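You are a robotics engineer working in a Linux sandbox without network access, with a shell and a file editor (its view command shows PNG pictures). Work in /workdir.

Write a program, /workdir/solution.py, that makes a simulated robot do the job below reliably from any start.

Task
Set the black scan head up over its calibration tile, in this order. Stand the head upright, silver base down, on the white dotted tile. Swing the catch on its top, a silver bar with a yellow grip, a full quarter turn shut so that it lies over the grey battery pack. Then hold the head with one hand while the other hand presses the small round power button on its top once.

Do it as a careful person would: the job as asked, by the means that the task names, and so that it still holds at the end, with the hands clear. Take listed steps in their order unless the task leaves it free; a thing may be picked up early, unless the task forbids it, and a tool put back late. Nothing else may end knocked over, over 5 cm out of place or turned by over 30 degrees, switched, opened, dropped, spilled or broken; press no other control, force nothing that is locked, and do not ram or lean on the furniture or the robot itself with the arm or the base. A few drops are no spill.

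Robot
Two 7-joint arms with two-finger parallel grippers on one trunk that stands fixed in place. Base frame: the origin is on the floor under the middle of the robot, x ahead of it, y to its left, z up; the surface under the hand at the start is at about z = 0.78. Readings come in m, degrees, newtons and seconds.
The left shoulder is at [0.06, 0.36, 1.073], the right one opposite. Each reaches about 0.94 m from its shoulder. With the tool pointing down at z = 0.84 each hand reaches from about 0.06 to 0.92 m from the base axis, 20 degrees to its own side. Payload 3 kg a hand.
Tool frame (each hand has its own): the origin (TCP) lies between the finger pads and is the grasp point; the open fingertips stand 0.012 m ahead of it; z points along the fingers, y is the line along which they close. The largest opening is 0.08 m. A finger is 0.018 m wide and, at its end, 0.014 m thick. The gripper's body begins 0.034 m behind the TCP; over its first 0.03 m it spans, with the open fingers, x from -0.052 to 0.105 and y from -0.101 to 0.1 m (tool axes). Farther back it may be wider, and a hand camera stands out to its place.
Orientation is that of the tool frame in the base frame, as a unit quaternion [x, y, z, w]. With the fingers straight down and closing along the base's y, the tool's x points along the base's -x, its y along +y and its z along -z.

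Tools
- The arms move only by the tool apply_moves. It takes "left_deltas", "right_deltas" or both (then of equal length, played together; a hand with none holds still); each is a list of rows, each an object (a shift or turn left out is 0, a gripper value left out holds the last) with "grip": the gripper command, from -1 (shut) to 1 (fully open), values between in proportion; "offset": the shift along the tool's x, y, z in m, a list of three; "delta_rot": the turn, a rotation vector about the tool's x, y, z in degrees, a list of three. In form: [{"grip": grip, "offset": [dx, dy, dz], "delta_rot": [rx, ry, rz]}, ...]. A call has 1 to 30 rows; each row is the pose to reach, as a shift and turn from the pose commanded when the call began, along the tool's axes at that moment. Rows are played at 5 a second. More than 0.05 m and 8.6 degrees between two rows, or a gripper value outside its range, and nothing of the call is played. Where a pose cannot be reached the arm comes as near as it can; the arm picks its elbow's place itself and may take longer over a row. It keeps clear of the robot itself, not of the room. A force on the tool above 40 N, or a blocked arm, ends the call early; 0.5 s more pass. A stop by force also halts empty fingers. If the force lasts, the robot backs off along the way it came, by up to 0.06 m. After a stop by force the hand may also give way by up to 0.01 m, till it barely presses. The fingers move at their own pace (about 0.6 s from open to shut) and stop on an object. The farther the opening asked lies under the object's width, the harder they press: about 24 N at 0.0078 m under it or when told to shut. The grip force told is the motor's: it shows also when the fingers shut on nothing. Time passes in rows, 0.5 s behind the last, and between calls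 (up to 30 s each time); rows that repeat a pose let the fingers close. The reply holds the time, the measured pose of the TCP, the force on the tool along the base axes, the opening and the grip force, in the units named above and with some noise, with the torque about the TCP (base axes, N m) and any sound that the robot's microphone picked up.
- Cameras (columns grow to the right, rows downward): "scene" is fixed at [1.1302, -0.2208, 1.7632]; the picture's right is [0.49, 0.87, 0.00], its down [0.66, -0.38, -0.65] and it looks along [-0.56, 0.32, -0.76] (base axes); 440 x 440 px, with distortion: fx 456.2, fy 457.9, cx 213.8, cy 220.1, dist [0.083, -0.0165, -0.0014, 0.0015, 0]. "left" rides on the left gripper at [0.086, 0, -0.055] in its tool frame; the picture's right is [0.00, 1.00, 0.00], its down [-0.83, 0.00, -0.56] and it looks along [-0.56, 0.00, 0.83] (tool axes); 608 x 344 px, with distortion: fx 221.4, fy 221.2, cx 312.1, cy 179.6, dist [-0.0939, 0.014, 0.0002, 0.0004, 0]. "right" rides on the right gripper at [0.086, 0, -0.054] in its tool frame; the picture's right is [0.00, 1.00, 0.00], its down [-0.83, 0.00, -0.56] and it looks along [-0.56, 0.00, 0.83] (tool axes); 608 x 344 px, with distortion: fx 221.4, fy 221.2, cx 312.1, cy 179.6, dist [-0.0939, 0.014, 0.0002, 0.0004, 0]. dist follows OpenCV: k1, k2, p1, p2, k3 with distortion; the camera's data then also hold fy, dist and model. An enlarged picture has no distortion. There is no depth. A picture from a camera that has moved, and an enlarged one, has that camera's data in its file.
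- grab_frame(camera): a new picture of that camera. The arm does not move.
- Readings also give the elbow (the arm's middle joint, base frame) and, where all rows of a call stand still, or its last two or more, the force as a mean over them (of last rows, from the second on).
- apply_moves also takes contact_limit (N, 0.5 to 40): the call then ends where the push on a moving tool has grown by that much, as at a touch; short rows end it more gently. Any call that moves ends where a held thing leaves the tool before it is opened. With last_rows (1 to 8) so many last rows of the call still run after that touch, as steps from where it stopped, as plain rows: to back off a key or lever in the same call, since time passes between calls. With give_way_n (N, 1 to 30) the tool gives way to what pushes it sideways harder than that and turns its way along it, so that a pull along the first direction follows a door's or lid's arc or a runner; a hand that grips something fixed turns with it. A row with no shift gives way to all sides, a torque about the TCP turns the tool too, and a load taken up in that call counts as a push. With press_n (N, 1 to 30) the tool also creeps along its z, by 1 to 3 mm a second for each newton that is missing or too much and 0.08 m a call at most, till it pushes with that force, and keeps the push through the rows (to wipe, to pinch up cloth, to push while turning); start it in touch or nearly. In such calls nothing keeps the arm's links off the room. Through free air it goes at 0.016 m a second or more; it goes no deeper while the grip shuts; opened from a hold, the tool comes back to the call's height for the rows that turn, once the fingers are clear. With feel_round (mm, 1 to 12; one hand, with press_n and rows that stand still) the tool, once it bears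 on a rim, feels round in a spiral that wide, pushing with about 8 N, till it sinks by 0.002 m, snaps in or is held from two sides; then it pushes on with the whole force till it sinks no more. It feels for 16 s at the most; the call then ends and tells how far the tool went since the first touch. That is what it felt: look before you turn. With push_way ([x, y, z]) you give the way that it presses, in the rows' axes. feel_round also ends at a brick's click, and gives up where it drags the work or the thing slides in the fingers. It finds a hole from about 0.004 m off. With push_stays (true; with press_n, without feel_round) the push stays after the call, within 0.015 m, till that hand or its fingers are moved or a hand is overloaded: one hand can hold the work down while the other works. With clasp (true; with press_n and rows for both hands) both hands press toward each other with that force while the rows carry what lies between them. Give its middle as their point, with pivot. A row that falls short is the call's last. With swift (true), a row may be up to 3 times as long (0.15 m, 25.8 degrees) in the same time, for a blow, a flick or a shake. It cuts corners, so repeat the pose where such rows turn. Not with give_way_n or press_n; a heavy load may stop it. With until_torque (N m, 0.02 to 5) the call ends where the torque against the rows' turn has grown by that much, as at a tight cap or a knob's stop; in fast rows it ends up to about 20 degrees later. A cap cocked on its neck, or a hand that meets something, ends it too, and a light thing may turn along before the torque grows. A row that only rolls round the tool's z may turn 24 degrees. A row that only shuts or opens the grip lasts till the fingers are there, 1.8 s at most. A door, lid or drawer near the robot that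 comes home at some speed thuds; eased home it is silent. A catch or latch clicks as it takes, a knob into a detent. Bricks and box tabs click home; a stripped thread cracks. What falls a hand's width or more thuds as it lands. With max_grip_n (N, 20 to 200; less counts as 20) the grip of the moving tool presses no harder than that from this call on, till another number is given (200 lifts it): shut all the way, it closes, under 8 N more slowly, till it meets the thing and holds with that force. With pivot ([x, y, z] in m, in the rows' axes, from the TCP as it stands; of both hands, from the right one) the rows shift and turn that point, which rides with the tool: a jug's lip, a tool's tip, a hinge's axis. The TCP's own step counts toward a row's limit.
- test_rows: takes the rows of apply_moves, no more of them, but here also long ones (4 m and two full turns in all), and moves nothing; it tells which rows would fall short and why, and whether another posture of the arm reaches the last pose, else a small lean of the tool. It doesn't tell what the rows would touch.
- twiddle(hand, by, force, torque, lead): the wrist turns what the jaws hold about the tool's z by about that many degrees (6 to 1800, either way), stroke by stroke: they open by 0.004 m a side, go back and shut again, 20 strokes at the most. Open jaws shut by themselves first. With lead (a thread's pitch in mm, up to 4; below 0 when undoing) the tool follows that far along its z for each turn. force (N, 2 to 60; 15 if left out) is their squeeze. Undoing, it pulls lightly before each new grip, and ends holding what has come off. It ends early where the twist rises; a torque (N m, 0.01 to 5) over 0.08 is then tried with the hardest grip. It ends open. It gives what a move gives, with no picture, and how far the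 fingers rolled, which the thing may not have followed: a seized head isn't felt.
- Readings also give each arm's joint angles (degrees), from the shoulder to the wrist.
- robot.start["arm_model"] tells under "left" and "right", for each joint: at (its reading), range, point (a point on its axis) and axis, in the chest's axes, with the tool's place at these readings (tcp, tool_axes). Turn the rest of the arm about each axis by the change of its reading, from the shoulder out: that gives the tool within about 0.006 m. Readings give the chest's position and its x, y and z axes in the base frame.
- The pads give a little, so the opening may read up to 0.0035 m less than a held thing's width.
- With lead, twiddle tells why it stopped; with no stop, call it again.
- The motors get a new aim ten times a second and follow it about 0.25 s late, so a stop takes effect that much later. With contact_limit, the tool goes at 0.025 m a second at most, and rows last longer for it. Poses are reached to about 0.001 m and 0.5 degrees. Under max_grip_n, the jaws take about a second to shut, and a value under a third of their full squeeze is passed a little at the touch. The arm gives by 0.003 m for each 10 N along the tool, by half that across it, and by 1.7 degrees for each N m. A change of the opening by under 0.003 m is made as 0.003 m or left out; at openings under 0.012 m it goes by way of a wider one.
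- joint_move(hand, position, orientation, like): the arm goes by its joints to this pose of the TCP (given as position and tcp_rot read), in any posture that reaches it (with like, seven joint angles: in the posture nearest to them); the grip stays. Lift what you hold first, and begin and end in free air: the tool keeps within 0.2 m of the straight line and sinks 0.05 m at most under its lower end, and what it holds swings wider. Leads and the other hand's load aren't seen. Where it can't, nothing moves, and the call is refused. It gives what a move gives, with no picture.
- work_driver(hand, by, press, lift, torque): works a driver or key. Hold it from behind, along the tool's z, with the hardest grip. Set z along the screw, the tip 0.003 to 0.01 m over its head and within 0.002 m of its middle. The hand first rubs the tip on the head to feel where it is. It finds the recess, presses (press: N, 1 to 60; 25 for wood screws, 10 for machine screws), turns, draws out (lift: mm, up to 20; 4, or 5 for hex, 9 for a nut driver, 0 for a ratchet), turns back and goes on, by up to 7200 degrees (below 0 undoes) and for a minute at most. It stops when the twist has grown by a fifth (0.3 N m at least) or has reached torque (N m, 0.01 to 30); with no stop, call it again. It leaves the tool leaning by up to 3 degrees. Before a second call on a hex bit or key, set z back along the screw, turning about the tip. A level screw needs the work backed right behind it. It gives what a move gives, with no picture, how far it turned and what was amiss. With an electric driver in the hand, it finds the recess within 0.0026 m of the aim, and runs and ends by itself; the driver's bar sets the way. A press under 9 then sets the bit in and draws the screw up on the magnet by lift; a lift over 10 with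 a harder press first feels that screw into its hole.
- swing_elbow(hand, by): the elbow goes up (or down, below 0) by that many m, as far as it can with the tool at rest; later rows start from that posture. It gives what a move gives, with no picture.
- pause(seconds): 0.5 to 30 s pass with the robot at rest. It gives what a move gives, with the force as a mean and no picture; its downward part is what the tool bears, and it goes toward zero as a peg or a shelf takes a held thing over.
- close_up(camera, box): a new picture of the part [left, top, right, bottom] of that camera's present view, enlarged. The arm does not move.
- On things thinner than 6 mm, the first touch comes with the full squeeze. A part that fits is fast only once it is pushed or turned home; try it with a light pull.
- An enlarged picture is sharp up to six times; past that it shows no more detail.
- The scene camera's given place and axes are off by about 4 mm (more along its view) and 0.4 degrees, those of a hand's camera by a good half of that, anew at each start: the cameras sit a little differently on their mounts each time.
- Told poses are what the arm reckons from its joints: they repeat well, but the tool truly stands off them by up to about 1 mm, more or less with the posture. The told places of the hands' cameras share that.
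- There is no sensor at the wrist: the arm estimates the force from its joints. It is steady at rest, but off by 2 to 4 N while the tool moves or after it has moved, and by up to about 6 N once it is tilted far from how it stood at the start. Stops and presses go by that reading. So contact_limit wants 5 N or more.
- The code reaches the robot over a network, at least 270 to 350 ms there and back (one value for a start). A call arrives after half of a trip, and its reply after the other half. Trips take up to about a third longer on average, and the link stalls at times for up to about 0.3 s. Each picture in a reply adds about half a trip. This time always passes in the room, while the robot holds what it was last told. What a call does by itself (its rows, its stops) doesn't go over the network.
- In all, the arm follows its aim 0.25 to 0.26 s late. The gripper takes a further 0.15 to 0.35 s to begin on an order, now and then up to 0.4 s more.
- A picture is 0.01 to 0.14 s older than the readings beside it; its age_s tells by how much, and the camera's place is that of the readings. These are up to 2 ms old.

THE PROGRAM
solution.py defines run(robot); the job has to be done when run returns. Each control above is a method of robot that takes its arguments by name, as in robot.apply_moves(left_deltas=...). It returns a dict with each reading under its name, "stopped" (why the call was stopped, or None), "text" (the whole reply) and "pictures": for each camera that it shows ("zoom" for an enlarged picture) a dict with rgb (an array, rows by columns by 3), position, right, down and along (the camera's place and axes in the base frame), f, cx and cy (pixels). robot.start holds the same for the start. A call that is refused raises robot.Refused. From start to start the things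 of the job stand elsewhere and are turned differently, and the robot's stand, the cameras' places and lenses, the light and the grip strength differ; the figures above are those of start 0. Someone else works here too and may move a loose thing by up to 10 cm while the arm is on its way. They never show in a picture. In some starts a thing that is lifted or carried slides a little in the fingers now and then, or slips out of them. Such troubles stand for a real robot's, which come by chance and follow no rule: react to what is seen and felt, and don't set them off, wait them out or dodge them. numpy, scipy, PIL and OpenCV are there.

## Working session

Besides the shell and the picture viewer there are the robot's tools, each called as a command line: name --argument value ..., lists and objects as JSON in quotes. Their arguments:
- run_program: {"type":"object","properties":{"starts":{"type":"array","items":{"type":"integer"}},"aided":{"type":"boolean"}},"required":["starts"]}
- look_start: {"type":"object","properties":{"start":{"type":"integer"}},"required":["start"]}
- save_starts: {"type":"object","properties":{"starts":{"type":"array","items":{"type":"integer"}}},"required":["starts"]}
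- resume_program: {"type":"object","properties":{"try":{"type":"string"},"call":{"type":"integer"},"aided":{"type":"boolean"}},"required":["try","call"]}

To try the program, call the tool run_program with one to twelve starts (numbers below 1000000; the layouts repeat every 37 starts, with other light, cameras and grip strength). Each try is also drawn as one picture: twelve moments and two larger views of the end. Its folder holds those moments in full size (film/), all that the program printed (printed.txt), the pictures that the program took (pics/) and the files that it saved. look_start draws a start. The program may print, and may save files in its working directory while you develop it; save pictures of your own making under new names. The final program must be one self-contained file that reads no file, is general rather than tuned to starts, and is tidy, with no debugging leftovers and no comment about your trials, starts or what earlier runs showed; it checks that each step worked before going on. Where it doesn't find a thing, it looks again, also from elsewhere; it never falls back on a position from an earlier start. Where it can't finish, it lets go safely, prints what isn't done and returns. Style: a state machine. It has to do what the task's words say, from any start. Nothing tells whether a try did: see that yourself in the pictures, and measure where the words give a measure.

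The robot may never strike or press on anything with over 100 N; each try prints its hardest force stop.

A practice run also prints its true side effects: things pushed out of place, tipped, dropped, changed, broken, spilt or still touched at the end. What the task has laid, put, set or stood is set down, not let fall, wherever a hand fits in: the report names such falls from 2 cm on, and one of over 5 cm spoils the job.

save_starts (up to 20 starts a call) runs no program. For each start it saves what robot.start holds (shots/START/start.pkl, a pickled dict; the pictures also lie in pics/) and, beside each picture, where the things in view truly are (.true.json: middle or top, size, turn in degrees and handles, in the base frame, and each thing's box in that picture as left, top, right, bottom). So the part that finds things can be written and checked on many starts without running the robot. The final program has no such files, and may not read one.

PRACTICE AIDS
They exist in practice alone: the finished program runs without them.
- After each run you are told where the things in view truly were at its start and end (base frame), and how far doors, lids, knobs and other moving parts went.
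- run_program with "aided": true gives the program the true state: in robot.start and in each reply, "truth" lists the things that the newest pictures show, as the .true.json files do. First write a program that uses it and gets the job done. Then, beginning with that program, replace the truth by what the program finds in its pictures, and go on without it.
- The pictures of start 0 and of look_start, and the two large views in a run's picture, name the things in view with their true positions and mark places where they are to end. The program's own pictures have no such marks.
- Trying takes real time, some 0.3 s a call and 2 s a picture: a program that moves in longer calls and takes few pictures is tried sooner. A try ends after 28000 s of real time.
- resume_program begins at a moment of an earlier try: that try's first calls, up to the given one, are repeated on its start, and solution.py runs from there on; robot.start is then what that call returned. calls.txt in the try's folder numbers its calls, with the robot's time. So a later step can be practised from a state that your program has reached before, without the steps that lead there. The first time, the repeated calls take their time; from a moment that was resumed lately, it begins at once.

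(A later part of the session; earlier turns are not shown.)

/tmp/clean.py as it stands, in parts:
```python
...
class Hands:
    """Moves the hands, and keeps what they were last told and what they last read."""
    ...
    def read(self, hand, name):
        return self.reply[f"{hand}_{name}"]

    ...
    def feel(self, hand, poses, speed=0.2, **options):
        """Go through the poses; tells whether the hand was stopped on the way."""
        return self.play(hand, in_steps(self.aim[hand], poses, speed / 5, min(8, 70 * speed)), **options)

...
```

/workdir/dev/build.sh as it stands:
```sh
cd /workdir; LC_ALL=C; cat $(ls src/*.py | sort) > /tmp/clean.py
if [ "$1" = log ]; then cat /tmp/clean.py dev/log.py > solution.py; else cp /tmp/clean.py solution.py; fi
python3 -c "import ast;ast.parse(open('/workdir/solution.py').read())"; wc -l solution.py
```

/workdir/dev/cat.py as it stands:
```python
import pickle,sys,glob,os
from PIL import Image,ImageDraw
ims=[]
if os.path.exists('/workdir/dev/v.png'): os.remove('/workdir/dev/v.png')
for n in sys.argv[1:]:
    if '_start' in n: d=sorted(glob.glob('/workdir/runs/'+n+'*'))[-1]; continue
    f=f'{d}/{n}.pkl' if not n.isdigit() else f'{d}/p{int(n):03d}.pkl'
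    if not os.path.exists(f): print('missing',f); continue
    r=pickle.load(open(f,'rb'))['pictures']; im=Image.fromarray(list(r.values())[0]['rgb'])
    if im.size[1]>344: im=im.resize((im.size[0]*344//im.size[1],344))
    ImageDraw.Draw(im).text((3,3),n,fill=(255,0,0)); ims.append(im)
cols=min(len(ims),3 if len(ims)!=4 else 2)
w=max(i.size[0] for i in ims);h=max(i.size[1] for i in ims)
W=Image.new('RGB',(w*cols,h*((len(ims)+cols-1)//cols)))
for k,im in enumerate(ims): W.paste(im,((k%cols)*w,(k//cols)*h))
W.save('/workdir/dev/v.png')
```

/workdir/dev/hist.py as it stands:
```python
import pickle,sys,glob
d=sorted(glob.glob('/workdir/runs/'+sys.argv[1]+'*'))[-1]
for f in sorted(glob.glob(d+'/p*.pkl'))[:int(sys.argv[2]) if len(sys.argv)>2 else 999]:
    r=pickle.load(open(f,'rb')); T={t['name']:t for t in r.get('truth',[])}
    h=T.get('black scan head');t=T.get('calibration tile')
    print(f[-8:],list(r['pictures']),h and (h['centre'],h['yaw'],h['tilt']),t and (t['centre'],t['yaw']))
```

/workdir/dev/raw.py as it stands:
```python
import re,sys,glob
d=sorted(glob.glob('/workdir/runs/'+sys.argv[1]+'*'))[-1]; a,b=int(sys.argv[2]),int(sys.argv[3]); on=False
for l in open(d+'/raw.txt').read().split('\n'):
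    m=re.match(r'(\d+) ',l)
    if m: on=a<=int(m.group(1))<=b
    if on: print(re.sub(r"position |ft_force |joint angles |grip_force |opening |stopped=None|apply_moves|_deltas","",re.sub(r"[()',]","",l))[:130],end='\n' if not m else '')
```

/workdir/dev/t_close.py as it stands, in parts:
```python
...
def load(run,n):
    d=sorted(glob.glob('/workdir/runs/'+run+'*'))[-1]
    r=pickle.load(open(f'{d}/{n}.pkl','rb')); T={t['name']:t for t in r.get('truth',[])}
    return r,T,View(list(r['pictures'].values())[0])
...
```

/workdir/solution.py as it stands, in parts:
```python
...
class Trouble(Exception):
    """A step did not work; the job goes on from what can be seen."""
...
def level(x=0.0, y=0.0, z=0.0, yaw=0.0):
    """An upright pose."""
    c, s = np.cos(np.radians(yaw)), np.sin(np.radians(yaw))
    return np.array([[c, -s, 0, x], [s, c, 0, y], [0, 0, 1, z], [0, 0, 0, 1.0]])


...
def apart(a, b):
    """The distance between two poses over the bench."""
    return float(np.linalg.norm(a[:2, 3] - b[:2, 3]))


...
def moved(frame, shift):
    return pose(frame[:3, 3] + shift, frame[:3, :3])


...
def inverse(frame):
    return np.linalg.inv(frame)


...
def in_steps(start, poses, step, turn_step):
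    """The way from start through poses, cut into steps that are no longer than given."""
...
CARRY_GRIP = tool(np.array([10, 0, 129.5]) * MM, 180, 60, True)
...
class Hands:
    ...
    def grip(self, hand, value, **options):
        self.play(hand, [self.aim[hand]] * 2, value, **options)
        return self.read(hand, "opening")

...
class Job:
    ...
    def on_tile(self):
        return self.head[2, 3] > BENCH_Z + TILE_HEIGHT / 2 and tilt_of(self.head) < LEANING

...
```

View /workdir/runs/022_start52/film.png

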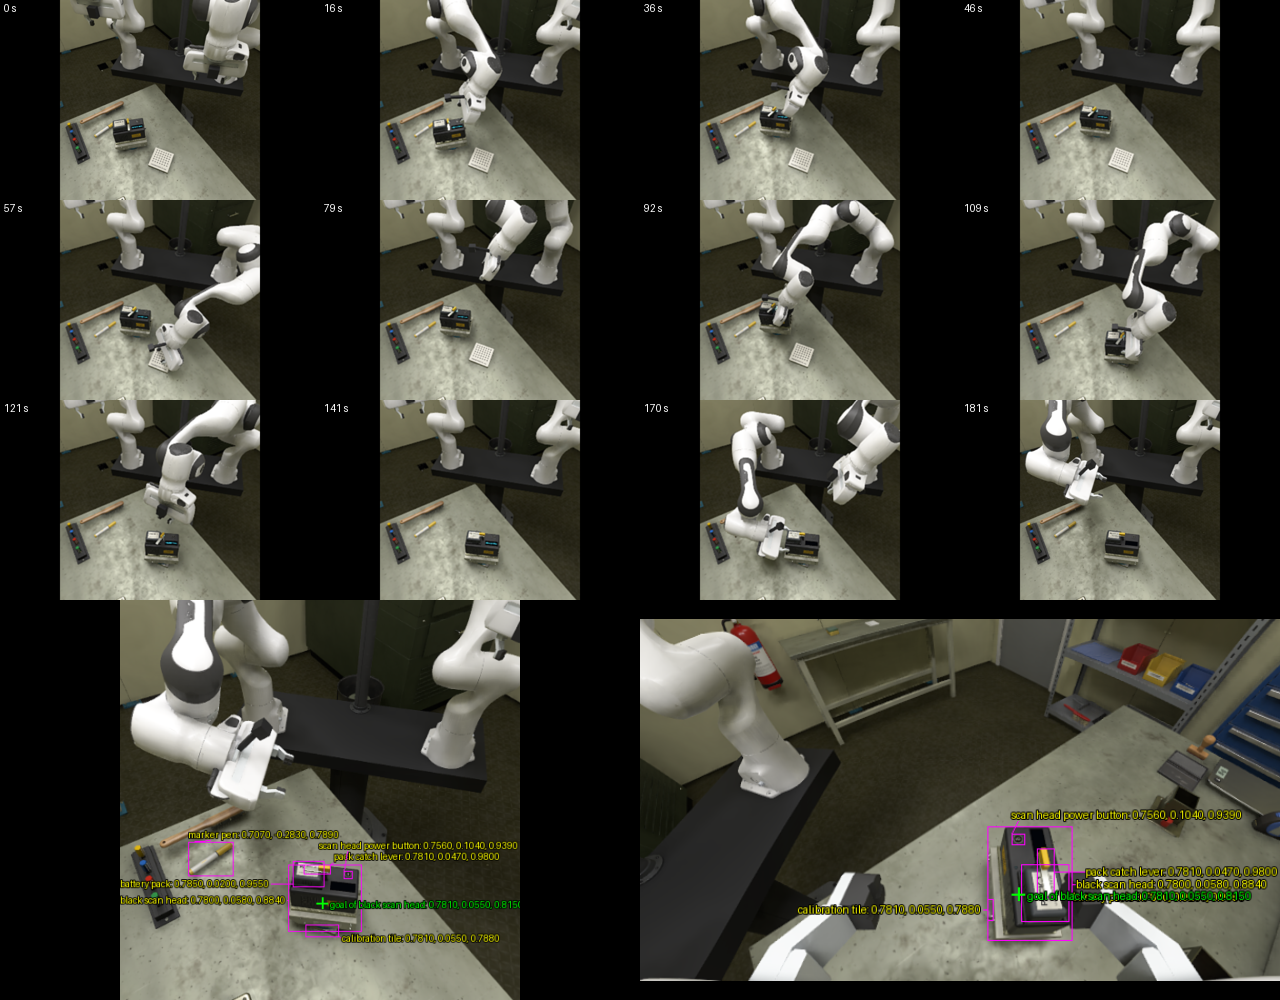

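```bash
cd /workdir; cat > dev/fault.py <<'E'

# ---- fault injection (dev only)
FAULTS={}
_run=run
_Job=Job
class Job(_Job):
    def __init__(s,robot):
        _Job.__init__(s,robot); s.fired=False
        x=int(round(robot.T['black scan head']['centre'][0]*1000)); y=int(round(robot.T['black scan head']['centre'][1]*1000))
        s.fault=FAULTS.get((x,y),('none',)); print('FAULT',s.fault)
        go=s.hands.go
        def go2(hand,poses,*a,**k):
            if s.fault[0]=='drop' and not s.fired and s.hands.carrying:
                fine=in_steps(s.hands.aim[hand],poses,.003,2)
                for i,p in enumerate(fine):
                    if apart(p@inverse(CARRY_GRIP),s.tile)<s.fault[1]:
                        s.fired=True; go(hand,fine[:i+1:8]+[p],*a,**k); s.hands.grip(hand,1); raise Trouble('injected drop')
            return go(hand,poses,*a,**k)
        s.hands.go=go2
    def survey(s):
        r=_Job.survey(s); f=s.fault
        if not s.fired and f[0]=='head': s.fired=True; s.head=moved(s.head,[f[1],f[2],0])@level(yaw=f[3])
        if not s.fired and f[0]=='tile': s.fired=True; s.tile=s.home=moved(s.tile,[f[1],f[2],0])@level(yaw=f[3])
        return r
    def review(s,way):
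        r=_Job.review(s,way); f=s.fault
        if not s.fired and s.on_tile() and (f[0]=='placed' or f[0]=='shut' and s.latched):
            s.fired=True; D=moved(s.tile,[f[1],f[2],0])@level(yaw=f[3])@inverse(s.tile); s.head=D@s.head; s.tile=D@s.tile; s.home=D@s.home
        return r
E
cat > dev/faults.sh <<'E'
# usage: sh dev/faults.sh "{start: fault,...}"
cd /workdir; sh dev/build.sh log; cat dev/fault.py >> solution.py
python3 - "$1" >> solution.py <<'P'
import sys,json
for st,f in eval(sys.argv[1]).items():
    T={t['name']:t for c in ('scene','left','right') for t in json.load(open(f'/workdir/shots/{st%37}/pics/000_{c}.true.json'))['things']}
    c=T['black scan head']['centre']; print('FAULTS[(%d,%d)]=%r'%(round(c[0]*1000),round(c[1]*1000),f))
P
tail -n 12 solution.py | grep FAULTS
E
sh dev/faults.sh "{46:('drop',.04),47:('drop',.055),48:('drop',.068),45:('drop',.048),38:('head',.07,.07,30),71:('head',0,-.1,-20),72:('tile',-.07,-.07,20),56:('tile',-.05,.08,0),54:('tile',-.06,-.06,0),81:('placed',0,-.07,10)}"
```

```text
1624 solution.py
FAULTS[(506,-21)]=('drop', 0.04)
FAULTS[(604,-8)]=('drop', 0.055)
FAULTS[(691,-137)]=('drop', 0.068)
FAULTS[(641,103)]=('drop', 0.048)
FAULTS[(595,-52)]=('head', 0.07, 0.07, 30)
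FAULTS[(524,-5)]=('head', 0, -0.1, -20)
FAULTS[(464,-69)]=('tile', -0.07, -0.07, 20)
FAULTS[(525,-25)]=('tile', -0.05, 0.08, 0)
FAULTS[(485,89)]=('tile', -0.06, -0.06, 0)
FAULTS[(470,-96)]=('placed', 0, -0.07, 10)
```

run_program --starts '[46,47,48,45,38,71,72,56,54,81]' --aided true

```text
start 46: the program ran to its end; ended at 144 s after 92 calls; force stops 0; side effects: none; picture: runs/023_start46/film.png
truly, at the start (base frame, m): black scan head middle [0.506, -0.021, 0.868], turned 40.0 degrees; calibration tile middle [0.728, 0.129, 0.788], turned -101.0 degrees; pack catch lever middle [0.515, -0.03, 0.964], turned to 90.0 degrees (shut 0.0, open 90.0); scan head power button middle [0.531, 0.024, 0.923], slid to -0.0 (shut 0.0, open 0.002); battery pack middle [0.476, -0.046, 0.939], turned 40.0 degrees
truly, at the end (base frame, m): black scan head middle [0.727, 0.13, 0.884], turned 96.0 degrees; calibration tile middle [0.728, 0.129, 0.788], turned -101.0 degrees; pack catch lever middle [0.728, 0.12, 0.98], turned to 0.0 degrees (shut 0.0, open 90.0); scan head power button middle [0.703, 0.177, 0.939], slid to -0.0 (shut 0.0, open 0.002); battery pack middle [0.731, 0.093, 0.955], turned 96.0 degrees
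truly, parts that move: pack catch lever turns from 0 (shut) to 90 (open) degrees: 90 at the start, -0 to 90 on the way, 0 at the end; scan head power button slides from 0 (shut) to 2 (open) mm: -0 at the start, -0 to 1.4 on the way, -0 at the end
FAULT ('drop', 0.04)
carry_head: injected drop
Done: the head stands on the tile
Done: the catch is shut
Done: the power button was pressed
Done: the tile is in its place

start 47: the program ran to its end; ended at 146 s after 94 calls; force stops 0; side effects: none; picture: runs/023_start47/film.png
truly, at the start (base frame, m): black scan head middle [0.604, -0.008, 0.868], turned 62.0 degrees; calibration tile middle [0.682, 0.199, 0.788], turned -56.0 degrees; pack catch lever middle [0.616, -0.013, 0.964], turned to 90.0 degrees (shut 0.0, open 90.0); scan head power button middle [0.61, 0.044, 0.923], slid to -0.0 (shut 0.0, open 0.002); battery pack middle [0.586, -0.042, 0.939], turned 62.0 degrees
truly, at the end (base frame, m): black scan head middle [0.682, 0.203, 0.884], turned 79.0 degrees; calibration tile middle [0.682, 0.199, 0.788], turned -56.0 degrees; pack catch lever middle [0.68, 0.192, 0.98], turned to 0.0 degrees (shut 0.0, open 90.0); scan head power button middle [0.673, 0.254, 0.939], slid to -0.0 (shut 0.0, open 0.002); battery pack middle [0.675, 0.166, 0.955], turned 79.0 degrees
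truly, parts that move: pack catch lever turns from 0 (shut) to 90 (open) degrees: 90 at the start, -0 to 90 on the way, 0 at the end; scan head power button slides from 0 (shut) to 2 (open) mm: -0 at the start, -0 to 1.4 on the way, -0 at the end
FAULT ('drop', 0.055)
carry_head: injected drop
Done: the head stands on the tile
Done: the catch is shut
Done: the power button was pressed
Done: the tile is in its place

start 48: the program ran to its end; ended at 189 s after 110 calls; force stops 0; side effects: none; picture: runs/023_start48/film.png
truly, at the start (base frame, m): black scan head middle [0.691, -0.137, 0.868], turned -111.0 degrees; calibration tile middle [0.739, 0.141, 0.788], turned -18.0 degrees; pack catch lever middle [0.679, -0.134, 0.964], turned to 90.0 degrees (shut 0.0, open 90.0); scan head power button middle [0.692, -0.189, 0.923], slid to -0.0 (shut 0.0, open 0.002); battery pack middle [0.705, -0.101, 0.939], turned -111.0 degrees
truly, at the end (base frame, m): black scan head middle [0.738, 0.147, 0.884], turned 88.0 degrees; calibration tile middle [0.739, 0.141, 0.788], turned -18.0 degrees; pack catch lever middle [0.738, 0.136, 0.98], turned to 0.0 degrees (shut 0.0, open 90.0); scan head power button middle [0.721, 0.196, 0.939], slid to -0.0 (shut 0.0, open 0.002); battery pack middle [0.737, 0.109, 0.955], turned 88.0 degrees
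truly, parts that move: pack catch lever turns from 0 (shut) to 90 (open) degrees: 90 at the start, -0 to 90 on the way, 0 at the end; scan head power button slides from 0 (shut) to 2 (open) mm: -0 at the start, -0 to 1.5 on the way, -0 at the end
FAULT ('drop', 0.068)
carry_head: injected drop
Done: the head stands on the tile
Done: the catch is shut
Done: the power button was pressed
Done: the tile is in its place

start 45: the program ran to its end; ended at 148 s after 95 calls; force stops 0; side effects: none; picture: runs/023_start45/film.png
truly, at the start (base frame, m): black scan head middle [0.641, 0.103, 0.868], turned 19.0 degrees; calibration tile middle [0.771, 0.268, 0.788], turned 28.0 degrees; pack catch lever middle [0.646, 0.092, 0.964], turned to 90.0 degrees (shut 0.0, open 90.0); scan head power button middle [0.68, 0.137, 0.923], slid to -0.0 (shut 0.0, open 0.002); battery pack middle [0.605, 0.09, 0.939], turned 19.0 degrees
truly, at the end (base frame, m): black scan head middle [0.77, 0.269, 0.884], turned 74.0 degrees; calibration tile middle [0.772, 0.268, 0.788], turned 28.0 degrees; pack catch lever middle [0.767, 0.258, 0.98], turned to 0.0 degrees (shut 0.0, open 90.0); scan head power button middle [0.765, 0.321, 0.939], slid to -0.0 (shut 0.0, open 0.002); battery pack middle [0.76, 0.232, 0.955], turned 74.0 degrees
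truly, parts that move: pack catch lever turns from 0 (shut) to 90 (open) degrees: 90 at the start, -0 to 90 on the way, 0 at the end; scan head power button slides from 0 (shut) to 2 (open) mm: -0 at the start, -0 to 1.5 on the way, -0 at the end
FAULT ('drop', 0.048)
carry_head: injected drop
Done: the head stands on the tile
Done: the catch is shut
Done: the power button was pressed
Done: the tile is in its place

start 38: the program ran to its end; ended at 121 s after 67 calls; force stops 0; side effects: none; picture: runs/023_start38/film.png
truly, at the start (base frame, m): black scan head middle [0.595, -0.052, 0.868], turned 142.0 degrees; calibration tile middle [0.684, 0.228, 0.788], turned 78.0 degrees; pack catch lever middle [0.601, -0.042, 0.964], turned to 90.0 degrees (shut 0.0, open 90.0); scan head power button middle [0.545, -0.038, 0.923], slid to -0.0 (shut 0.0, open 0.002); battery pack middle [0.625, -0.076, 0.939], turned 142.0 degrees
truly, at the end (base frame, m): black scan head middle [0.686, 0.227, 0.884], turned -102.0 degrees; calibration tile middle [0.684, 0.228, 0.788], turned 78.0 degrees; pack catch lever middle [0.689, 0.237, 0.98], turned to 0.0 degrees (shut 0.0, open 90.0); scan head power button middle [0.695, 0.175, 0.939], slid to -0.0 (shut 0.0, open 0.002); battery pack middle [0.694, 0.264, 0.955], turned -102.0 degrees
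truly, parts that move: pack catch lever turns from 0 (shut) to 90 (open) degrees: 90 at the start, -0 to 90 on the way, 0 at the end; scan head power button slides from 0 (shut) to 2 (open) mm: -0 at the start, -0 to 1.5 on the way, -0 at the end
FAULT ('head', 0.07, 0.07, 30)
carry_head: the head stands elsewhere than it was thought to
Done: the head stands on the tile
Done: the catch is shut
Done: the power button was pressed
Done: the tile is in its place

start 71: the program ran to its end; ended at 161 s after 92 calls; force stops 0; side effects: none; picture: runs/023_start71/film.png
truly, at the start (base frame, m): black scan head middle [0.524, -0.005, 0.868], turned 71.0 degrees; calibration tile middle [0.791, 0.134, 0.788], turned -43.0 degrees; pack catch lever middle [0.536, -0.007, 0.964], turned to 90.0 degrees (shut 0.0, open 90.0); scan head power button middle [0.521, 0.047, 0.923], slid to -0.0 (shut 0.0, open 0.002); battery pack middle [0.511, -0.041, 0.939], turned 71.0 degrees; wire brush middle [0.576, -0.371, 0.8], turned 139.0 degrees; marker pen middle [0.672, -0.318, 0.789], turned 147.0 degrees
truly, at the end (base frame, m): black scan head middle [0.766, 0.137, 0.884], turned 93.0 degrees; calibration tile middle [0.765, 0.135, 0.788], turned -44.0 degrees; pack catch lever middle [0.767, 0.126, 0.98], turned to 0.0 degrees (shut 0.0, open 90.0); scan head power button middle [0.745, 0.184, 0.939], slid to -0.0 (shut 0.0, open 0.002); battery pack middle [0.768, 0.099, 0.955], turned 93.0 degrees
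truly, parts that move: pack catch lever turns from 0 (shut) to 90 (open) degrees: 90 at the start, -0 to 90 on the way, 0 at the end; scan head power button slides from 0 (shut) to 2 (open) mm: -0 at the start, -0 to 1.5 on the way, -0 at the end
FAULT ('head', 0, -0.1, -20)
carry_head: the head is not to be seen where it should be
Done: the head stands on the tile
Done: the catch is shut
Done: the power button was pressed
Done: the tile is in its place

start 72: the program ran to its end; ended at 96 s after 90 calls; force stops 0; side effects: battery tipped; scan head on the floor; battery on the floor; battery was pushed out of place; battery came off; picture: runs/023_start72/film.png
truly, at the start (base frame, m): black scan head middle [0.464, -0.069, 0.868], turned -55.0 degrees; calibration tile middle [0.646, -0.014, 0.788], turned -98.0 degrees; pack catch lever middle [0.455, -0.077, 0.964], turned to 90.0 degrees (shut 0.0, open 90.0); scan head power button middle [0.507, -0.097, 0.923], slid to -0.0 (shut 0.0, open 0.002); battery pack middle [0.442, -0.037, 0.939], turned -55.0 degrees
truly, at the end (base frame, m): calibration tile middle [0.646, -0.014, 0.788], turned -98.0 degrees
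truly, parts that move: pack catch lever turns from 0 (shut) to 90 (open) degrees: 90 at the start, 88.4 to 90 on the way, 89.7 at the end; scan head power button slides from 0 (shut) to 2 (open) mm: -0 at the start, -0 to -0 on the way, -0 at the end
FAULT ('tile', -0.07, -0.07, 20)
carry_head: the right hand was stopped: stopped in row 3 (right hand): the held thing left the tool; the commanded pose is now the measured one
Not found: the head, standing upright
NOT done: the head stands on the tile
NOT done: the catch is shut
NOT done: the power button was pressed
Done: the tile is in its place

start 56: the program ran to its end; ended at 153 s after 93 calls; force stops 0; side effects: none; picture: runs/023_start56/film.png
truly, at the start (base frame, m): black scan head middle [0.525, -0.025, 0.868], turned 19.0 degrees; calibration tile middle [0.728, 0.064, 0.788], turned -122.0 degrees; pack catch lever middle [0.53, -0.036, 0.964], turned to 90.0 degrees (shut 0.0, open 90.0); scan head power button middle [0.564, 0.01, 0.923], slid to -0.0 (shut 0.0, open 0.002); battery pack middle [0.489, -0.037, 0.939], turned 19.0 degrees
truly, at the end (base frame, m): black scan head middle [0.726, 0.07, 0.884], turned 90.0 degrees; calibration tile middle [0.728, 0.064, 0.788], turned -122.0 degrees; pack catch lever middle [0.726, 0.059, 0.98], turned to 0.0 degrees (shut 0.0, open 90.0); scan head power button middle [0.707, 0.118, 0.939], slid to -0.0 (shut 0.0, open 0.002); battery pack middle [0.726, 0.032, 0.955], turned 90.0 degrees; marker pen middle [0.707, -0.283, 0.789], turned 147.0 degrees; wire brush middle [0.612, -0.336, 0.8], turned 139.0 degrees
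truly, parts that move: pack catch lever turns from 0 (shut) to 90 (open) degrees: 90 at the start, -0 to 90 on the way, 0 at the end; scan head power button slides from 0 (shut) to 2 (open) mm: -0 at the start, -0 to 1.5 on the way, -0 at the end
FAULT ('tile', -0.05, 0.08, 0)
carry_head: the tile has been moved
Done: the head stands on the tile
Done: the catch is shut
Done: the power button was pressed
Done: the tile is in its place

start 54: the program ran to its end; ended at 183 s after 109 calls; force stops 0; side effects: none; picture: runs/023_start54/film.png
truly, at the start (base frame, m): black scan head middle [0.485, 0.089, 0.868], turned 21.0 degrees; calibration tile middle [0.795, 0.037, 0.788], turned 25.0 degrees; pack catch lever middle [0.491, 0.077, 0.964], turned to 90.0 degrees (shut 0.0, open 90.0); scan head power button middle [0.524, 0.124, 0.923], slid to -0.0 (shut 0.0, open 0.002); battery pack middle [0.45, 0.075, 0.939], turned 21.0 degrees; marker pen middle [0.636, -0.283, 0.789], turned 147.0 degrees; wire brush middle [0.541, -0.336, 0.8], turned 139.0 degrees
truly, at the end (base frame, m): black scan head middle [0.775, 0.024, 0.884], turned 101.0 degrees; calibration tile middle [0.775, 0.021, 0.788], turned 25.0 degrees; pack catch lever middle [0.777, 0.013, 0.98], turned to 0.0 degrees (shut 0.0, open 90.0); scan head power button middle [0.747, 0.068, 0.939], slid to -0.0 (shut 0.0, open 0.002); battery pack middle [0.782, -0.013, 0.955], turned 101.0 degrees; marker pen middle [0.636, -0.283, 0.789], turned 147.0 degrees; large go gauge pin middle [0.795, -0.343, 0.817], turned 135.0 degrees
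truly, parts that move: pack catch lever turns from 0 (shut) to 90 (open) degrees: 90 at the start, -0 to 90 on the way, 0 at the end; scan head power button slides from 0 (shut) to 2 (open) mm: -0 at the start, -0 to 1.5 on the way, -0 at the end; emergency stop button slides from 0 (shut) to 8 (open) mm: 0 at the start, 0 to 0 on the way, 0 at the end; reset button slides from 0 (shut) to 4 (open) mm: -0 at the start, -0 to -0 on the way, -0 at the end; far clamp lever turns from 0 (shut) to 90 (open) degrees: 0 at the start, 0 to 0 on the way, 0 at the end
FAULT ('tile', -0.06, -0.06, 0)
carry_head: the tile has been moved
Done: the head stands on the tile
Done: the catch is shut
Done: the power button was pressed
Done: the tile is in its place

start 81: the program ran to its end; ended at 440 s after 325 calls; force stops 0; side effects: none; picture: runs/023_start81/film.png
truly, at the start (base frame, m): black scan head middle [0.47, -0.096, 0.868], turned -75.0 degrees; calibration tile middle [0.666, 0.122, 0.788], turned -21.0 degrees; pack catch lever middle [0.458, -0.1, 0.964], turned to 90.0 degrees (shut 0.0, open 90.0); scan head power button middle [0.501, -0.137, 0.923], slid to -0.0 (shut 0.0, open 0.002); battery pack middle [0.46, -0.059, 0.939], turned -75.0 degrees; wire brush middle [0.576, -0.371, 0.8], turned 139.0 degrees
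truly, at the end (base frame, m): black scan head middle [0.662, 0.035, 0.879], turned 59.0 degrees; calibration tile middle [0.666, 0.122, 0.788], turned -21.0 degrees; pack catch lever middle [0.664, 0.005, 0.97], turned to 90.0 degrees (shut 0.0, open 90.0); scan head power button middle [0.664, 0.07, 0.945], slid to -0.0 (shut 0.0, open 0.002); battery pack middle [0.636, -0.015, 0.935], turned 59.0 degrees
truly, parts that move: pack catch lever turns from 0 (shut) to 90 (open) degrees: 90 at the start, 90 to 90 on the way, 90 at the end; scan head power button slides from 0 (shut) to 2 (open) mm: -0 at the start, -0 to -0 on the way, -0 at the end
FAULT ('placed', 0, -0.07, 10)
shut_catch: the head stands elsewhere than it was thought to
carry_head: the head is not to be seen where it should be
carry_head: the head stands elsewhere than it was thought to
carry_head: the head stands elsewhere than it was thought to
carry_head: the head is not to be seen where it should be
carry_head: the head stands elsewhere than it was thought to
carry_head: the head is not to be seen where it should be
carry_head: the head stands elsewhere than it was thought to
carry_head: the head is not to be seen where it should be
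carry_head: the head is not to be seen where it should be
NOT done: the head stands on the tile
NOT done: the catch is shut
NOT done: the power button was pressed
Done: the tile is in its place
```

```bash
cd /workdir; cut -c1-160 runs/023_start72/log.txt | head -24; python3 dev/hist.py 023_start72 | uniq -f2 | head; python3 dev/raw.py 023_start72 12 28 | cut -c1-250; echo; cut -c1-150 runs/023_start81/log.txt | sed -n 14,75p; python3 dev/hist.py 023_start81 | uniq -f2; grep -A8 TROUBLE runs/023_start71/log.txt | cut -c1-150
```

```text
0 survey  t=0 real 0
1   tile left ('d0.60', '-1,0,0 0.3')
2   tile right ('d0.70', '-2,1,0 0.3')
3   head left ('d0.58', '1,-0,0 0.5', 'tilt 0', 90.0, True) (0, 90.0)
3 carry_head ('right', 1.0) t=0 real 7
8   head right ('d0.33', '1,0,0 0.2', 'tilt 0', 90.0, True) (0, 90.0)
10   head right ('d0.27', '1,-0,0 0.3', 'tilt 0', 90.0, True) (0, 90.0)
14   TROUBLE the right hand was stopped: stopped in row 3 (right hand): the held thing left the tool; the commanded pose is now the measured one
14 recover  t=24 real 27
18 survey  t=33 real 38
22   tile left ('d0.87', '-1,0,-0 0.3')
23   tile right ('d0.50', '0,2,0 0.2')
25   head left None (22, 90.0)
29   head right None (23, 90.0)
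32   head scene None (28, 90.0)
38   tile left ('d0.70', '-2,-0,-0 0.3')
40   tile right None
42   head left None (26, 90.0)
46   head right None (26, 90.0)
48   head scene None (26, 90.0)
54   tile left ('d0.62', '-1,0,0 0.3')
55   tile right ('d0.61', '-1,1,0 0.3')
57   head left None (26, 90.0)
61   head right None (26, 90.0)
p001.pkl ['zoom'] ([0.464, -0.069, 0.868], -55.0, 0) ([0.646, -0.014, 0.788], -98.0)
p019.pkl ['left'] ([0.474, -0.132, 1.065], -30.0, 20) ([0.646, -0.014, 0.788], -98.0)
p020.pkl ['right'] ([0.48, -0.138, 1.065], -27.0, 22) ([0.646, -0.014, 0.788], -98.0)
p021.pkl ['scene'] ([0.47, -0.147, 1.064], -27.0, 29) ([0.646, -0.014, 0.788], -98.0)
p022.pkl ['zoom'] ([0.475, -0.139, 1.064], -27.0, 24) ([0.646, -0.014, 0.788], -98.0)
p023.pkl ['zoom'] ([0.477, -0.139, 1.065], -26.0, 24) ([0.646, -0.014, 0.788], -98.0)
p024.pkl ['zoom'] ([0.472, -0.146, 1.064], -28.0, 28) ([0.646, -0.014, 0.788], -98.0)
p025.pkl ['zoom'] ([0.479, -0.136, 1.065], -28.0, 22) ([0.646, -0.014, 0.788], -98.0)
p026.pkl ['zoom'] ([0.474, -0.146, 1.064], -29.0, 28) ([0.646, -0.014, 0.788], -98.0)
p027.pkl ['zoom'] ([0.476, -0.137, 1.065], -30.0, 22) ([0.646, -0.014, 0.788], -98.0)
12  {right: 2 contact_limit: 8}     [[0.4682 -0.0758 0.9099] [0.1 0.1 2.5] 0.08 0.1 [-9.4 11.7 37.0 133.8 32.2 46.3 57.8]]
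13  {right: 2}     [[0.4684 -0.076 0.9099] [-0.4 -0.3 2.6] 0.0739 20.2 [-9.5 11.7 37.0 133.8 32.2 46.3 57.8]]
14  {right: 3} stopped=stopped in row 3 right hand: the held thing left the tool; the commanded pose is now the measured one    [[0.4693 -0.0764 0.9404] [0.1 -1.0 -0.5] 0.0632 18.9 [-10.1 6.7 37.3 134.0 34.9 49.4 56.8]]
15 joint_move {hand: left}     [[0.3605 0.4693 1.3728] [-0.8 0.9 0.0] 0.08 0.0 [-10.7 -33.8 -5.3 105.4 -3.0 108.6 4.1]]
16  {right: 2}     [[0.4695 -0.0763 0.9404] [0.7 0.5 0.3] 0.08 0.1 [-10.0 7.0 37.2 133.6 34.3 49.9 57.6]]
17  {right: 8}     [[0.5018 -0.1257 1.01] [0.0 0.4 -17.1] 0.08 0.0 [-14.0 0.1 32.9 128.7 33.0 62.7 55.3]]
18  {right: 4}     [[0.5036 -0.1265 1.1552] [0.3 -1.4 -16.5] 0.08 0.1 [-14.4 -8.4 29.6 115.7 32.7 82.7 62.0]]

36   held True [  9.5   0.  128.2] tilt 0.5 ('1,-1,1 -0.0', 0) 41.7
38   tile left None
42   tile right None
44   tile scene None
45   held True [ 10.3  -0.  128.5] tilt 0.2 ('1,-0,1 -0.5', 0) 41.9
47   held True [  9.8  -0.3 128.1] tilt 0.1 ('-0,0,1 -0.5', 0) 42.1
53   head left ('d0.32', '0,1,0 -0.2', 'tilt 0', 90.0, True) (0, 90.0)
54 shut_catch  t=91 real 126
58   head left ('d0.35', '1,-0,0 0.1', 'tilt 0', 90.0, True) (0, 90.0)
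58   TROUBLE the head stands elsewhere than it was thought to
58 recover  t=97 real 133
60 carry_head ('left', 1.0) t=102 real 138
65   head left ('d0.32', '-0,1,0 -0.2', 'tilt 0', 90.0, True) (0, 90.0)
67   head left ('d0.26', '0,1,0 -0.2', 'tilt 0', 88.0, True) (0, 90.0)
72   held True [  9.8   0.8 124.4] tilt 0.1 ('-0,0,2 -0.2', 0) 42.0
74   held True [ 10.1  -0.4 127.4] tilt 0.3 ('1,1,2 -0.1', 0) 42.3
80   head left None (17, 90.0)
80   TROUBLE the head is not to be seen where it should be
80 recover  t=134 real 179
82 survey  t=140 real 185
87   tile left None
89   tile right None
91   tile scene None
95   head left None (17, 90.0)
99   head right None (17, 90.0)
101   head scene None (17, 90.0)
108   tile left None
110   tile right None
112   tile scene None
115   head left None (17, 90.0)
117   head right ('d0.68', '-35,5,26 -7.5', 'tilt 0', 90.0, None) (17, 90.0)
117 carry_head ('left', 1.0) t=159 real 234
122   head left ('d0.33', '23,0,23 -0.4', 'tilt 16', 86.0, True) (17, 90.0)
122   TROUBLE the head stands elsewhere than it was thought to
122 recover  t=178 real 246
124 carry_head ('left', 1.0) t=183 real 251
129   head left ('d0.32', '25,-1,23 -0.2', 'tilt 16', 90.0, True) (17, 90.0)
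131   head left ('d0.26', '24,-2,24 -0.1', 'tilt 16', 86.0, True) (17, 90.0)
136   held True [  8.4   0.5 128.6] tilt 16.5 ('25,-2,25 -0.3', 16) 42.2
138   tile left None
140   tile right None
142   tile scene None
143   held True [  8.6   0.2 129.1] tilt 0.8 ('1,0,2 -0.4', 1) 42.0
145   held True [  9.5   0.6 128.8] tilt 0.2 ('0,0,2 -0.5', 0) 41.7
151   head left ('d0.33', '21,1,22 -0.1', 'tilt 15', 90.0, True) (15, 90.0)
151   TROUBLE the head stands elsewhere than it was thought to
151 recover  t=218 real 296
153 carry_head ('left', 1.0) t=223 real 300
158   head left ('d0.32', '22,-1,22 0.1', 'tilt 15', 90.0, True) (15, 90.0)
160   head left ('d0.26', '23,-2,23 0.3', 'tilt 15', 90.0, True) (15, 90.0)
165   held True [  9.   -0.2 127.1] tilt 15.5 ('24,-1,23 0.1', 15) 42.0
167   tile left None
169   tile right None
171   tile scene None
172   held True [ 10.5  -0.6 128.6] tilt 0.8 ('1,-0,2 0.2', 1) 42.0
174   held True [ 10.2  -0.2 128.5] tilt 0.3 ('0,1,2 0.0', 0) 41.6
180   head left None (16, 90.0)
180   TROUBLE the head is not to be seen where it should be
180 recover  t=260 real 344
182 survey  t=266 real 348
187   tile left None
189   tile right None
p001.pkl ['zoom'] ([0.47, -0.096, 0.868], -75.0, 0) ([0.666, 0.122, 0.788], -21.0)
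p015.pkl ['right'] ([0.471, -0.096, 0.896], -74.0, 0) ([0.666, 0.122, 0.788], -21.0)
p017.pkl ['right'] ([0.533, -0.096, 0.894], 45.0, 0) ([0.666, 0.122, 0.788], -21.0)
p023.pkl ['right'] ([0.532, -0.096, 0.868], 45.0, 0) ([0.666, 0.122, 0.788], -21.0)
p036.pkl ['left'] ([0.533, -0.097, 0.897], 45.0, 0) ([0.666, 0.122, 0.788], -21.0)
p038.pkl ['left'] ([0.567, -0.04, 0.896], 56.0, 0) ([0.666, 0.122, 0.788], -21.0)
p039.pkl ['right'] ([0.567, -0.041, 0.896], 56.0, 0) ([0.666, 0.122, 0.788], -21.0)
p043.pkl ['scene'] ([0.567, -0.04, 0.896], 56.0, 0) ([0.666, 0.122, 0.788], -21.0)
p044.pkl ['zoom'] ([0.567, -0.04, 0.896], 56.0, 0) None
p045.pkl ['left'] ([0.567, -0.041, 0.896], 56.0, 0) None
p047.pkl ['left'] ([0.669, 0.122, 0.895], 86.0, 0) None
p053.pkl ['left'] ([0.669, 0.121, 0.884], 86.0, 0) None
p058.pkl ['left'] ([0.669, 0.121, 0.884], 86.0, 0) ([0.666, 0.122, 0.788], -21.0)
p065.pkl ['left'] ([0.669, 0.121, 0.884], 86.0, 0) None
p072.pkl ['left'] ([0.667, 0.121, 0.896], 86.0, 0) None
p074.pkl ['left'] ([0.666, 0.052, 0.891], 81.0, 0) None
p080.pkl ['left'] ([0.658, 0.037, 0.879], 71.0, 17) ([0.666, 0.122, 0.788], -21.0)
p136.pkl ['left'] ([0.658, 0.037, 0.892], 71.0, 16) ([0.666, 0.122, 0.788], -21.0)
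p138.pkl ['left'] ([0.668, 0.059, 0.894], 71.0, 1) ([0.666, 0.122, 0.788], -21.0)
p145.pkl ['left'] ([0.668, 0.051, 0.895], 81.0, 0) ([0.666, 0.122, 0.788], -21.0)
p151.pkl ['left'] ([0.659, 0.034, 0.878], 72.0, 15) ([0.666, 0.122, 0.788], -21.0)
p165.pkl ['left'] ([0.658, 0.034, 0.892], 72.0, 15) ([0.666, 0.122, 0.788], -21.0)
p167.pkl ['left'] ([0.667, 0.055, 0.893], 72.0, 1) ([0.666, 0.122, 0.788], -21.0)
p174.pkl ['left'] ([0.669, 0.052, 0.895], 81.0, 0) ([0.666, 0.122, 0.788], -21.0)
p180.pkl ['left'] ([0.66, 0.035, 0.878], 72.0, 16) ([0.666, 0.122, 0.788], -21.0)
p236.pkl ['left'] ([0.659, 0.035, 0.892], 72.0, 16) ([0.666, 0.122, 0.788], -21.0)
p238.pkl ['left'] ([0.669, 0.057, 0.895], 72.0, 0) ([0.666, 0.122, 0.788], -21.0)
p245.pkl ['left'] ([0.67, 0.051, 0.895], 51.0, 0) ([0.666, 0.122, 0.788], -21.0)
p251.pkl ['left'] ([0.662, 0.034, 0.878], 59.0, 16) ([0.666, 0.122, 0.788], -21.0)
p286.pkl ['left'] ([0.663, 0.033, 0.892], 59.0, 16) ([0.666, 0.122, 0.788], -21.0)
p288.pkl ['left'] ([0.673, 0.056, 0.895], 59.0, 0) ([0.666, 0.122, 0.788], -21.0)
p296.pkl ['left'] ([0.67, 0.052, 0.894], 51.0, 1) ([0.666, 0.122, 0.788], -21.0)
p302.pkl ['left'] ([0.662, 0.035, 0.879], 59.0, 17) ([0.666, 0.122, 0.788], -21.0)
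22   TROUBLE the head is not to be seen where it should be
22 recover  t=38 real 39
24 survey  t=43 real 42
28   tile left ('d0.57', '-1,1,0 0.2')
29   tile right ('d1.00', '-3,13,0 0.2')
31   head left ('d0.48', '1,1,0 0.4', 'tilt 0', 90.0, True) (0, 90.0)
31 carry_head ('left', 1.0) t=43 real 51
36   head left ('d0.33', '0,1,0 0.4', 'tilt 0', 90.0, True) (0, 90.0)
38   head left ('d0.26', '0,1,0 0.5', 'tilt 0', 90.0, True) (0, 90.0)
```

View /workdir/runs/023_start72/film.png

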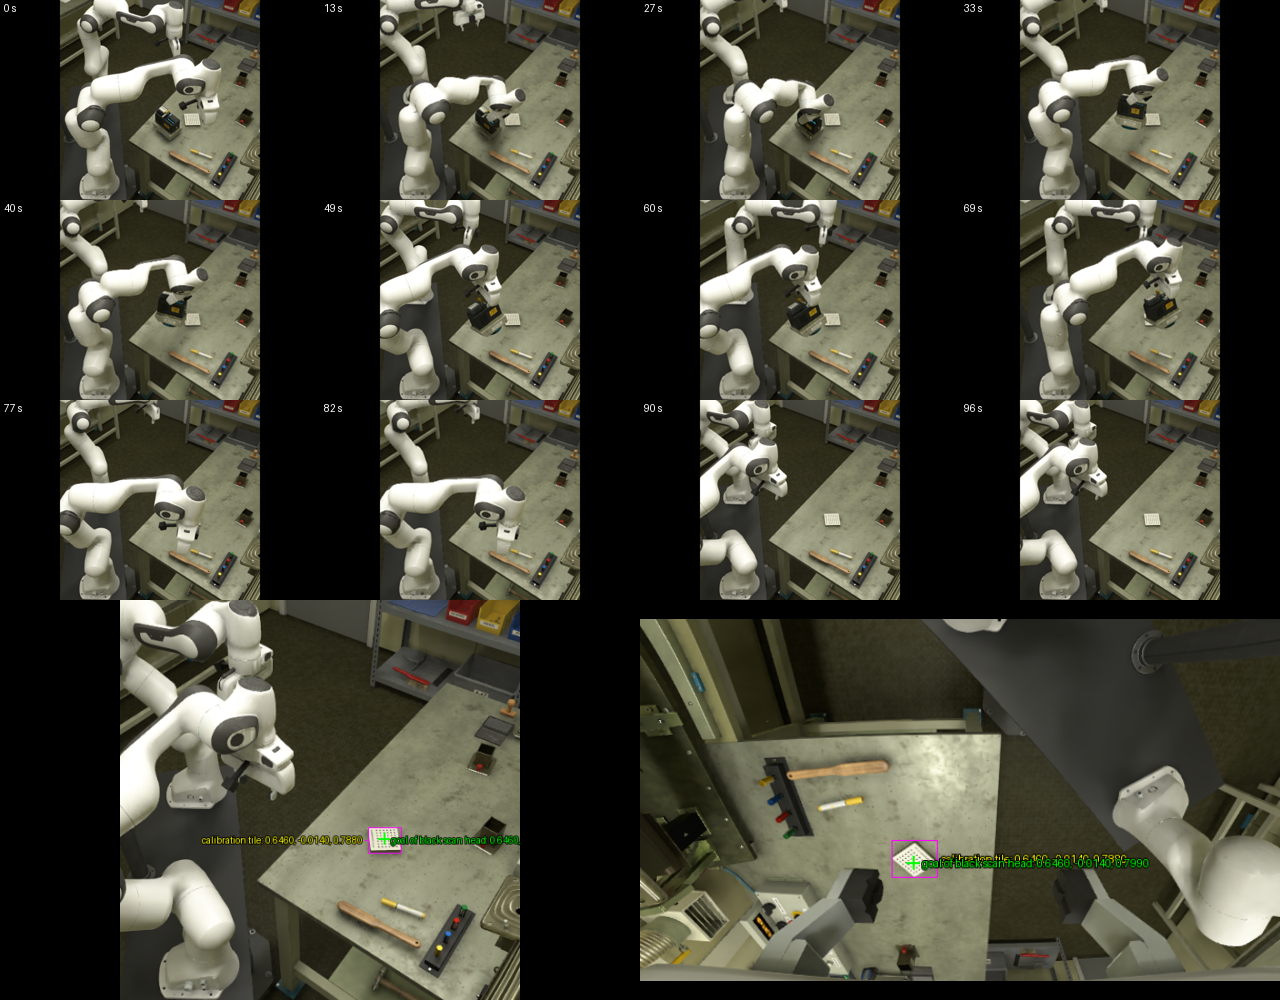

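```bash
cd /workdir; cat > dev/ex20.py <<'E'

import pickle
def run(robot):
    H=Hands(robot); n=[0]
    def look():
        r=robot.grab_frame(camera='right'); pickle.dump(r,open('p%03d.pkl'%n[0],'wb')); n[0]+=1
        print([(t['name'][:10],t['centre'],t.get('yaw'),t.get('tilt'),t.get('now')) for t in r['truth'] if t['name'] in('black scan head','pack catch lever')],H.read('right','position'),H.read('right','ft_force'),H.read('right','opening'))
    look(); H.grip('right',1); look()
    back=-H.aim['right'][:3,2]*[1,1,0]
    for i in range(4):
        H.feel('right',[moved(H.aim['right'],(0.06*back/np.linalg.norm(back)+[0,0,.035])/4)],.08); look()
E
cat /tmp/clean.py dev/ex20.py > solution.py
```

```text
(no output)
```

resume_program --try "023_start72" --call 14 --aided true

```text
start 72: the program ran to its end; ended at 35 s after 11 calls; force stops 0; side effects: pack catch is still touched; picture: runs/024_start72/film.png
truly, at the start (base frame, m): black scan head middle [0.464, -0.069, 0.868], turned -55.0 degrees; calibration tile middle [0.646, -0.014, 0.788], turned -98.0 degrees; pack catch lever middle [0.455, -0.077, 0.964], turned to 90.0 degrees (shut 0.0, open 90.0); scan head power button middle [0.507, -0.097, 0.923], slid to -0.0 (shut 0.0, open 0.002); battery pack middle [0.442, -0.037, 0.939], turned -55.0 degrees
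truly, at the end (base frame, m): black scan head middle [0.472, -0.135, 0.881], turned -34.0 degrees; calibration tile middle [0.646, -0.014, 0.788], turned -98.0 degrees; pack catch lever middle [0.482, -0.115, 0.975], turned to 90.0 degrees (shut 0.0, open 90.0); scan head power button middle [0.531, -0.13, 0.927], slid to -0.0 (shut 0.0, open 0.002); battery pack middle [0.453, -0.091, 0.945], turned -34.0 degrees; wire brush middle [0.541, -0.336, 0.8], turned 139.0 degrees; marker pen middle [0.636, -0.283, 0.789], turned 147.0 degrees; large no-go gauge pin middle [0.758, -0.381, 0.817], turned 155.0 degrees; medium go gauge pin middle [0.72, -0.418, 0.817], turned 175.0 degrees; large go gauge pin middle [0.795, -0.343, 0.817], turned 135.0 degrees; small go gauge pin middle [0.682, -0.456, 0.817], turned -165.0 degrees
truly, parts that move: pack catch lever turns from 0 (shut) to 90 (open) degrees: 90 at the start, 88.5 to 90 on the way, 90 at the end; scan head power button slides from 0 (shut) to 2 (open) mm: -0 at the start, -0 to -0 on the way, -0 at the end
[('black scan', [0.476, -0.075, 0.868], -55.0, 0, None), ('pack catch', [0.466, -0.083, 0.964], None, None, 88.5)] [0.4693, -0.0763, 0.9408] [0.1, -1.0, -0.5] 0.0632
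[('black scan', [0.476, -0.075, 0.868], -55.0, 0, None), ('pack catch', [0.466, -0.084, 0.964], None, None, 89.0)] [0.4695, -0.0762, 0.9408] [1.0, 0.3, 0.5] 0.08
[('black scan', [0.475, -0.076, 0.868], -54.0, 0, None), ('pack catch', [0.466, -0.085, 0.964], None, None, 90.0)] [0.4769, -0.0884, 0.9476] [-0.9, 2.7, -4.5] 0.0798
[('black scan', [0.476, -0.089, 0.872], -45.0, 4, None), ('pack catch', [0.471, -0.093, 0.968], None, None, 90.0)] [0.4855, -0.1006, 0.9545] [0.9, 1.8, -10.9] 0.0798
[('black scan', [0.474, -0.109, 0.877], -34.0, 11, None), ('pack catch', [0.474, -0.102, 0.973], None, None, 90.0)] [0.4945, -0.1134, 0.9638] [0.7, 1.2, -10.5] 0.08
[('black scan', [0.472, -0.135, 0.881], -34.0, 21, None), ('pack catch', [0.482, -0.115, 0.975], None, None, 90.0)] [0.5022, -0.1255, 0.9712] [-0.3, 0.5, -11.9] 0.08
```

```bash
cd /workdir; python3 dev/cat.py 024_start72 0 1 2 4
```

```text
(no output)
```

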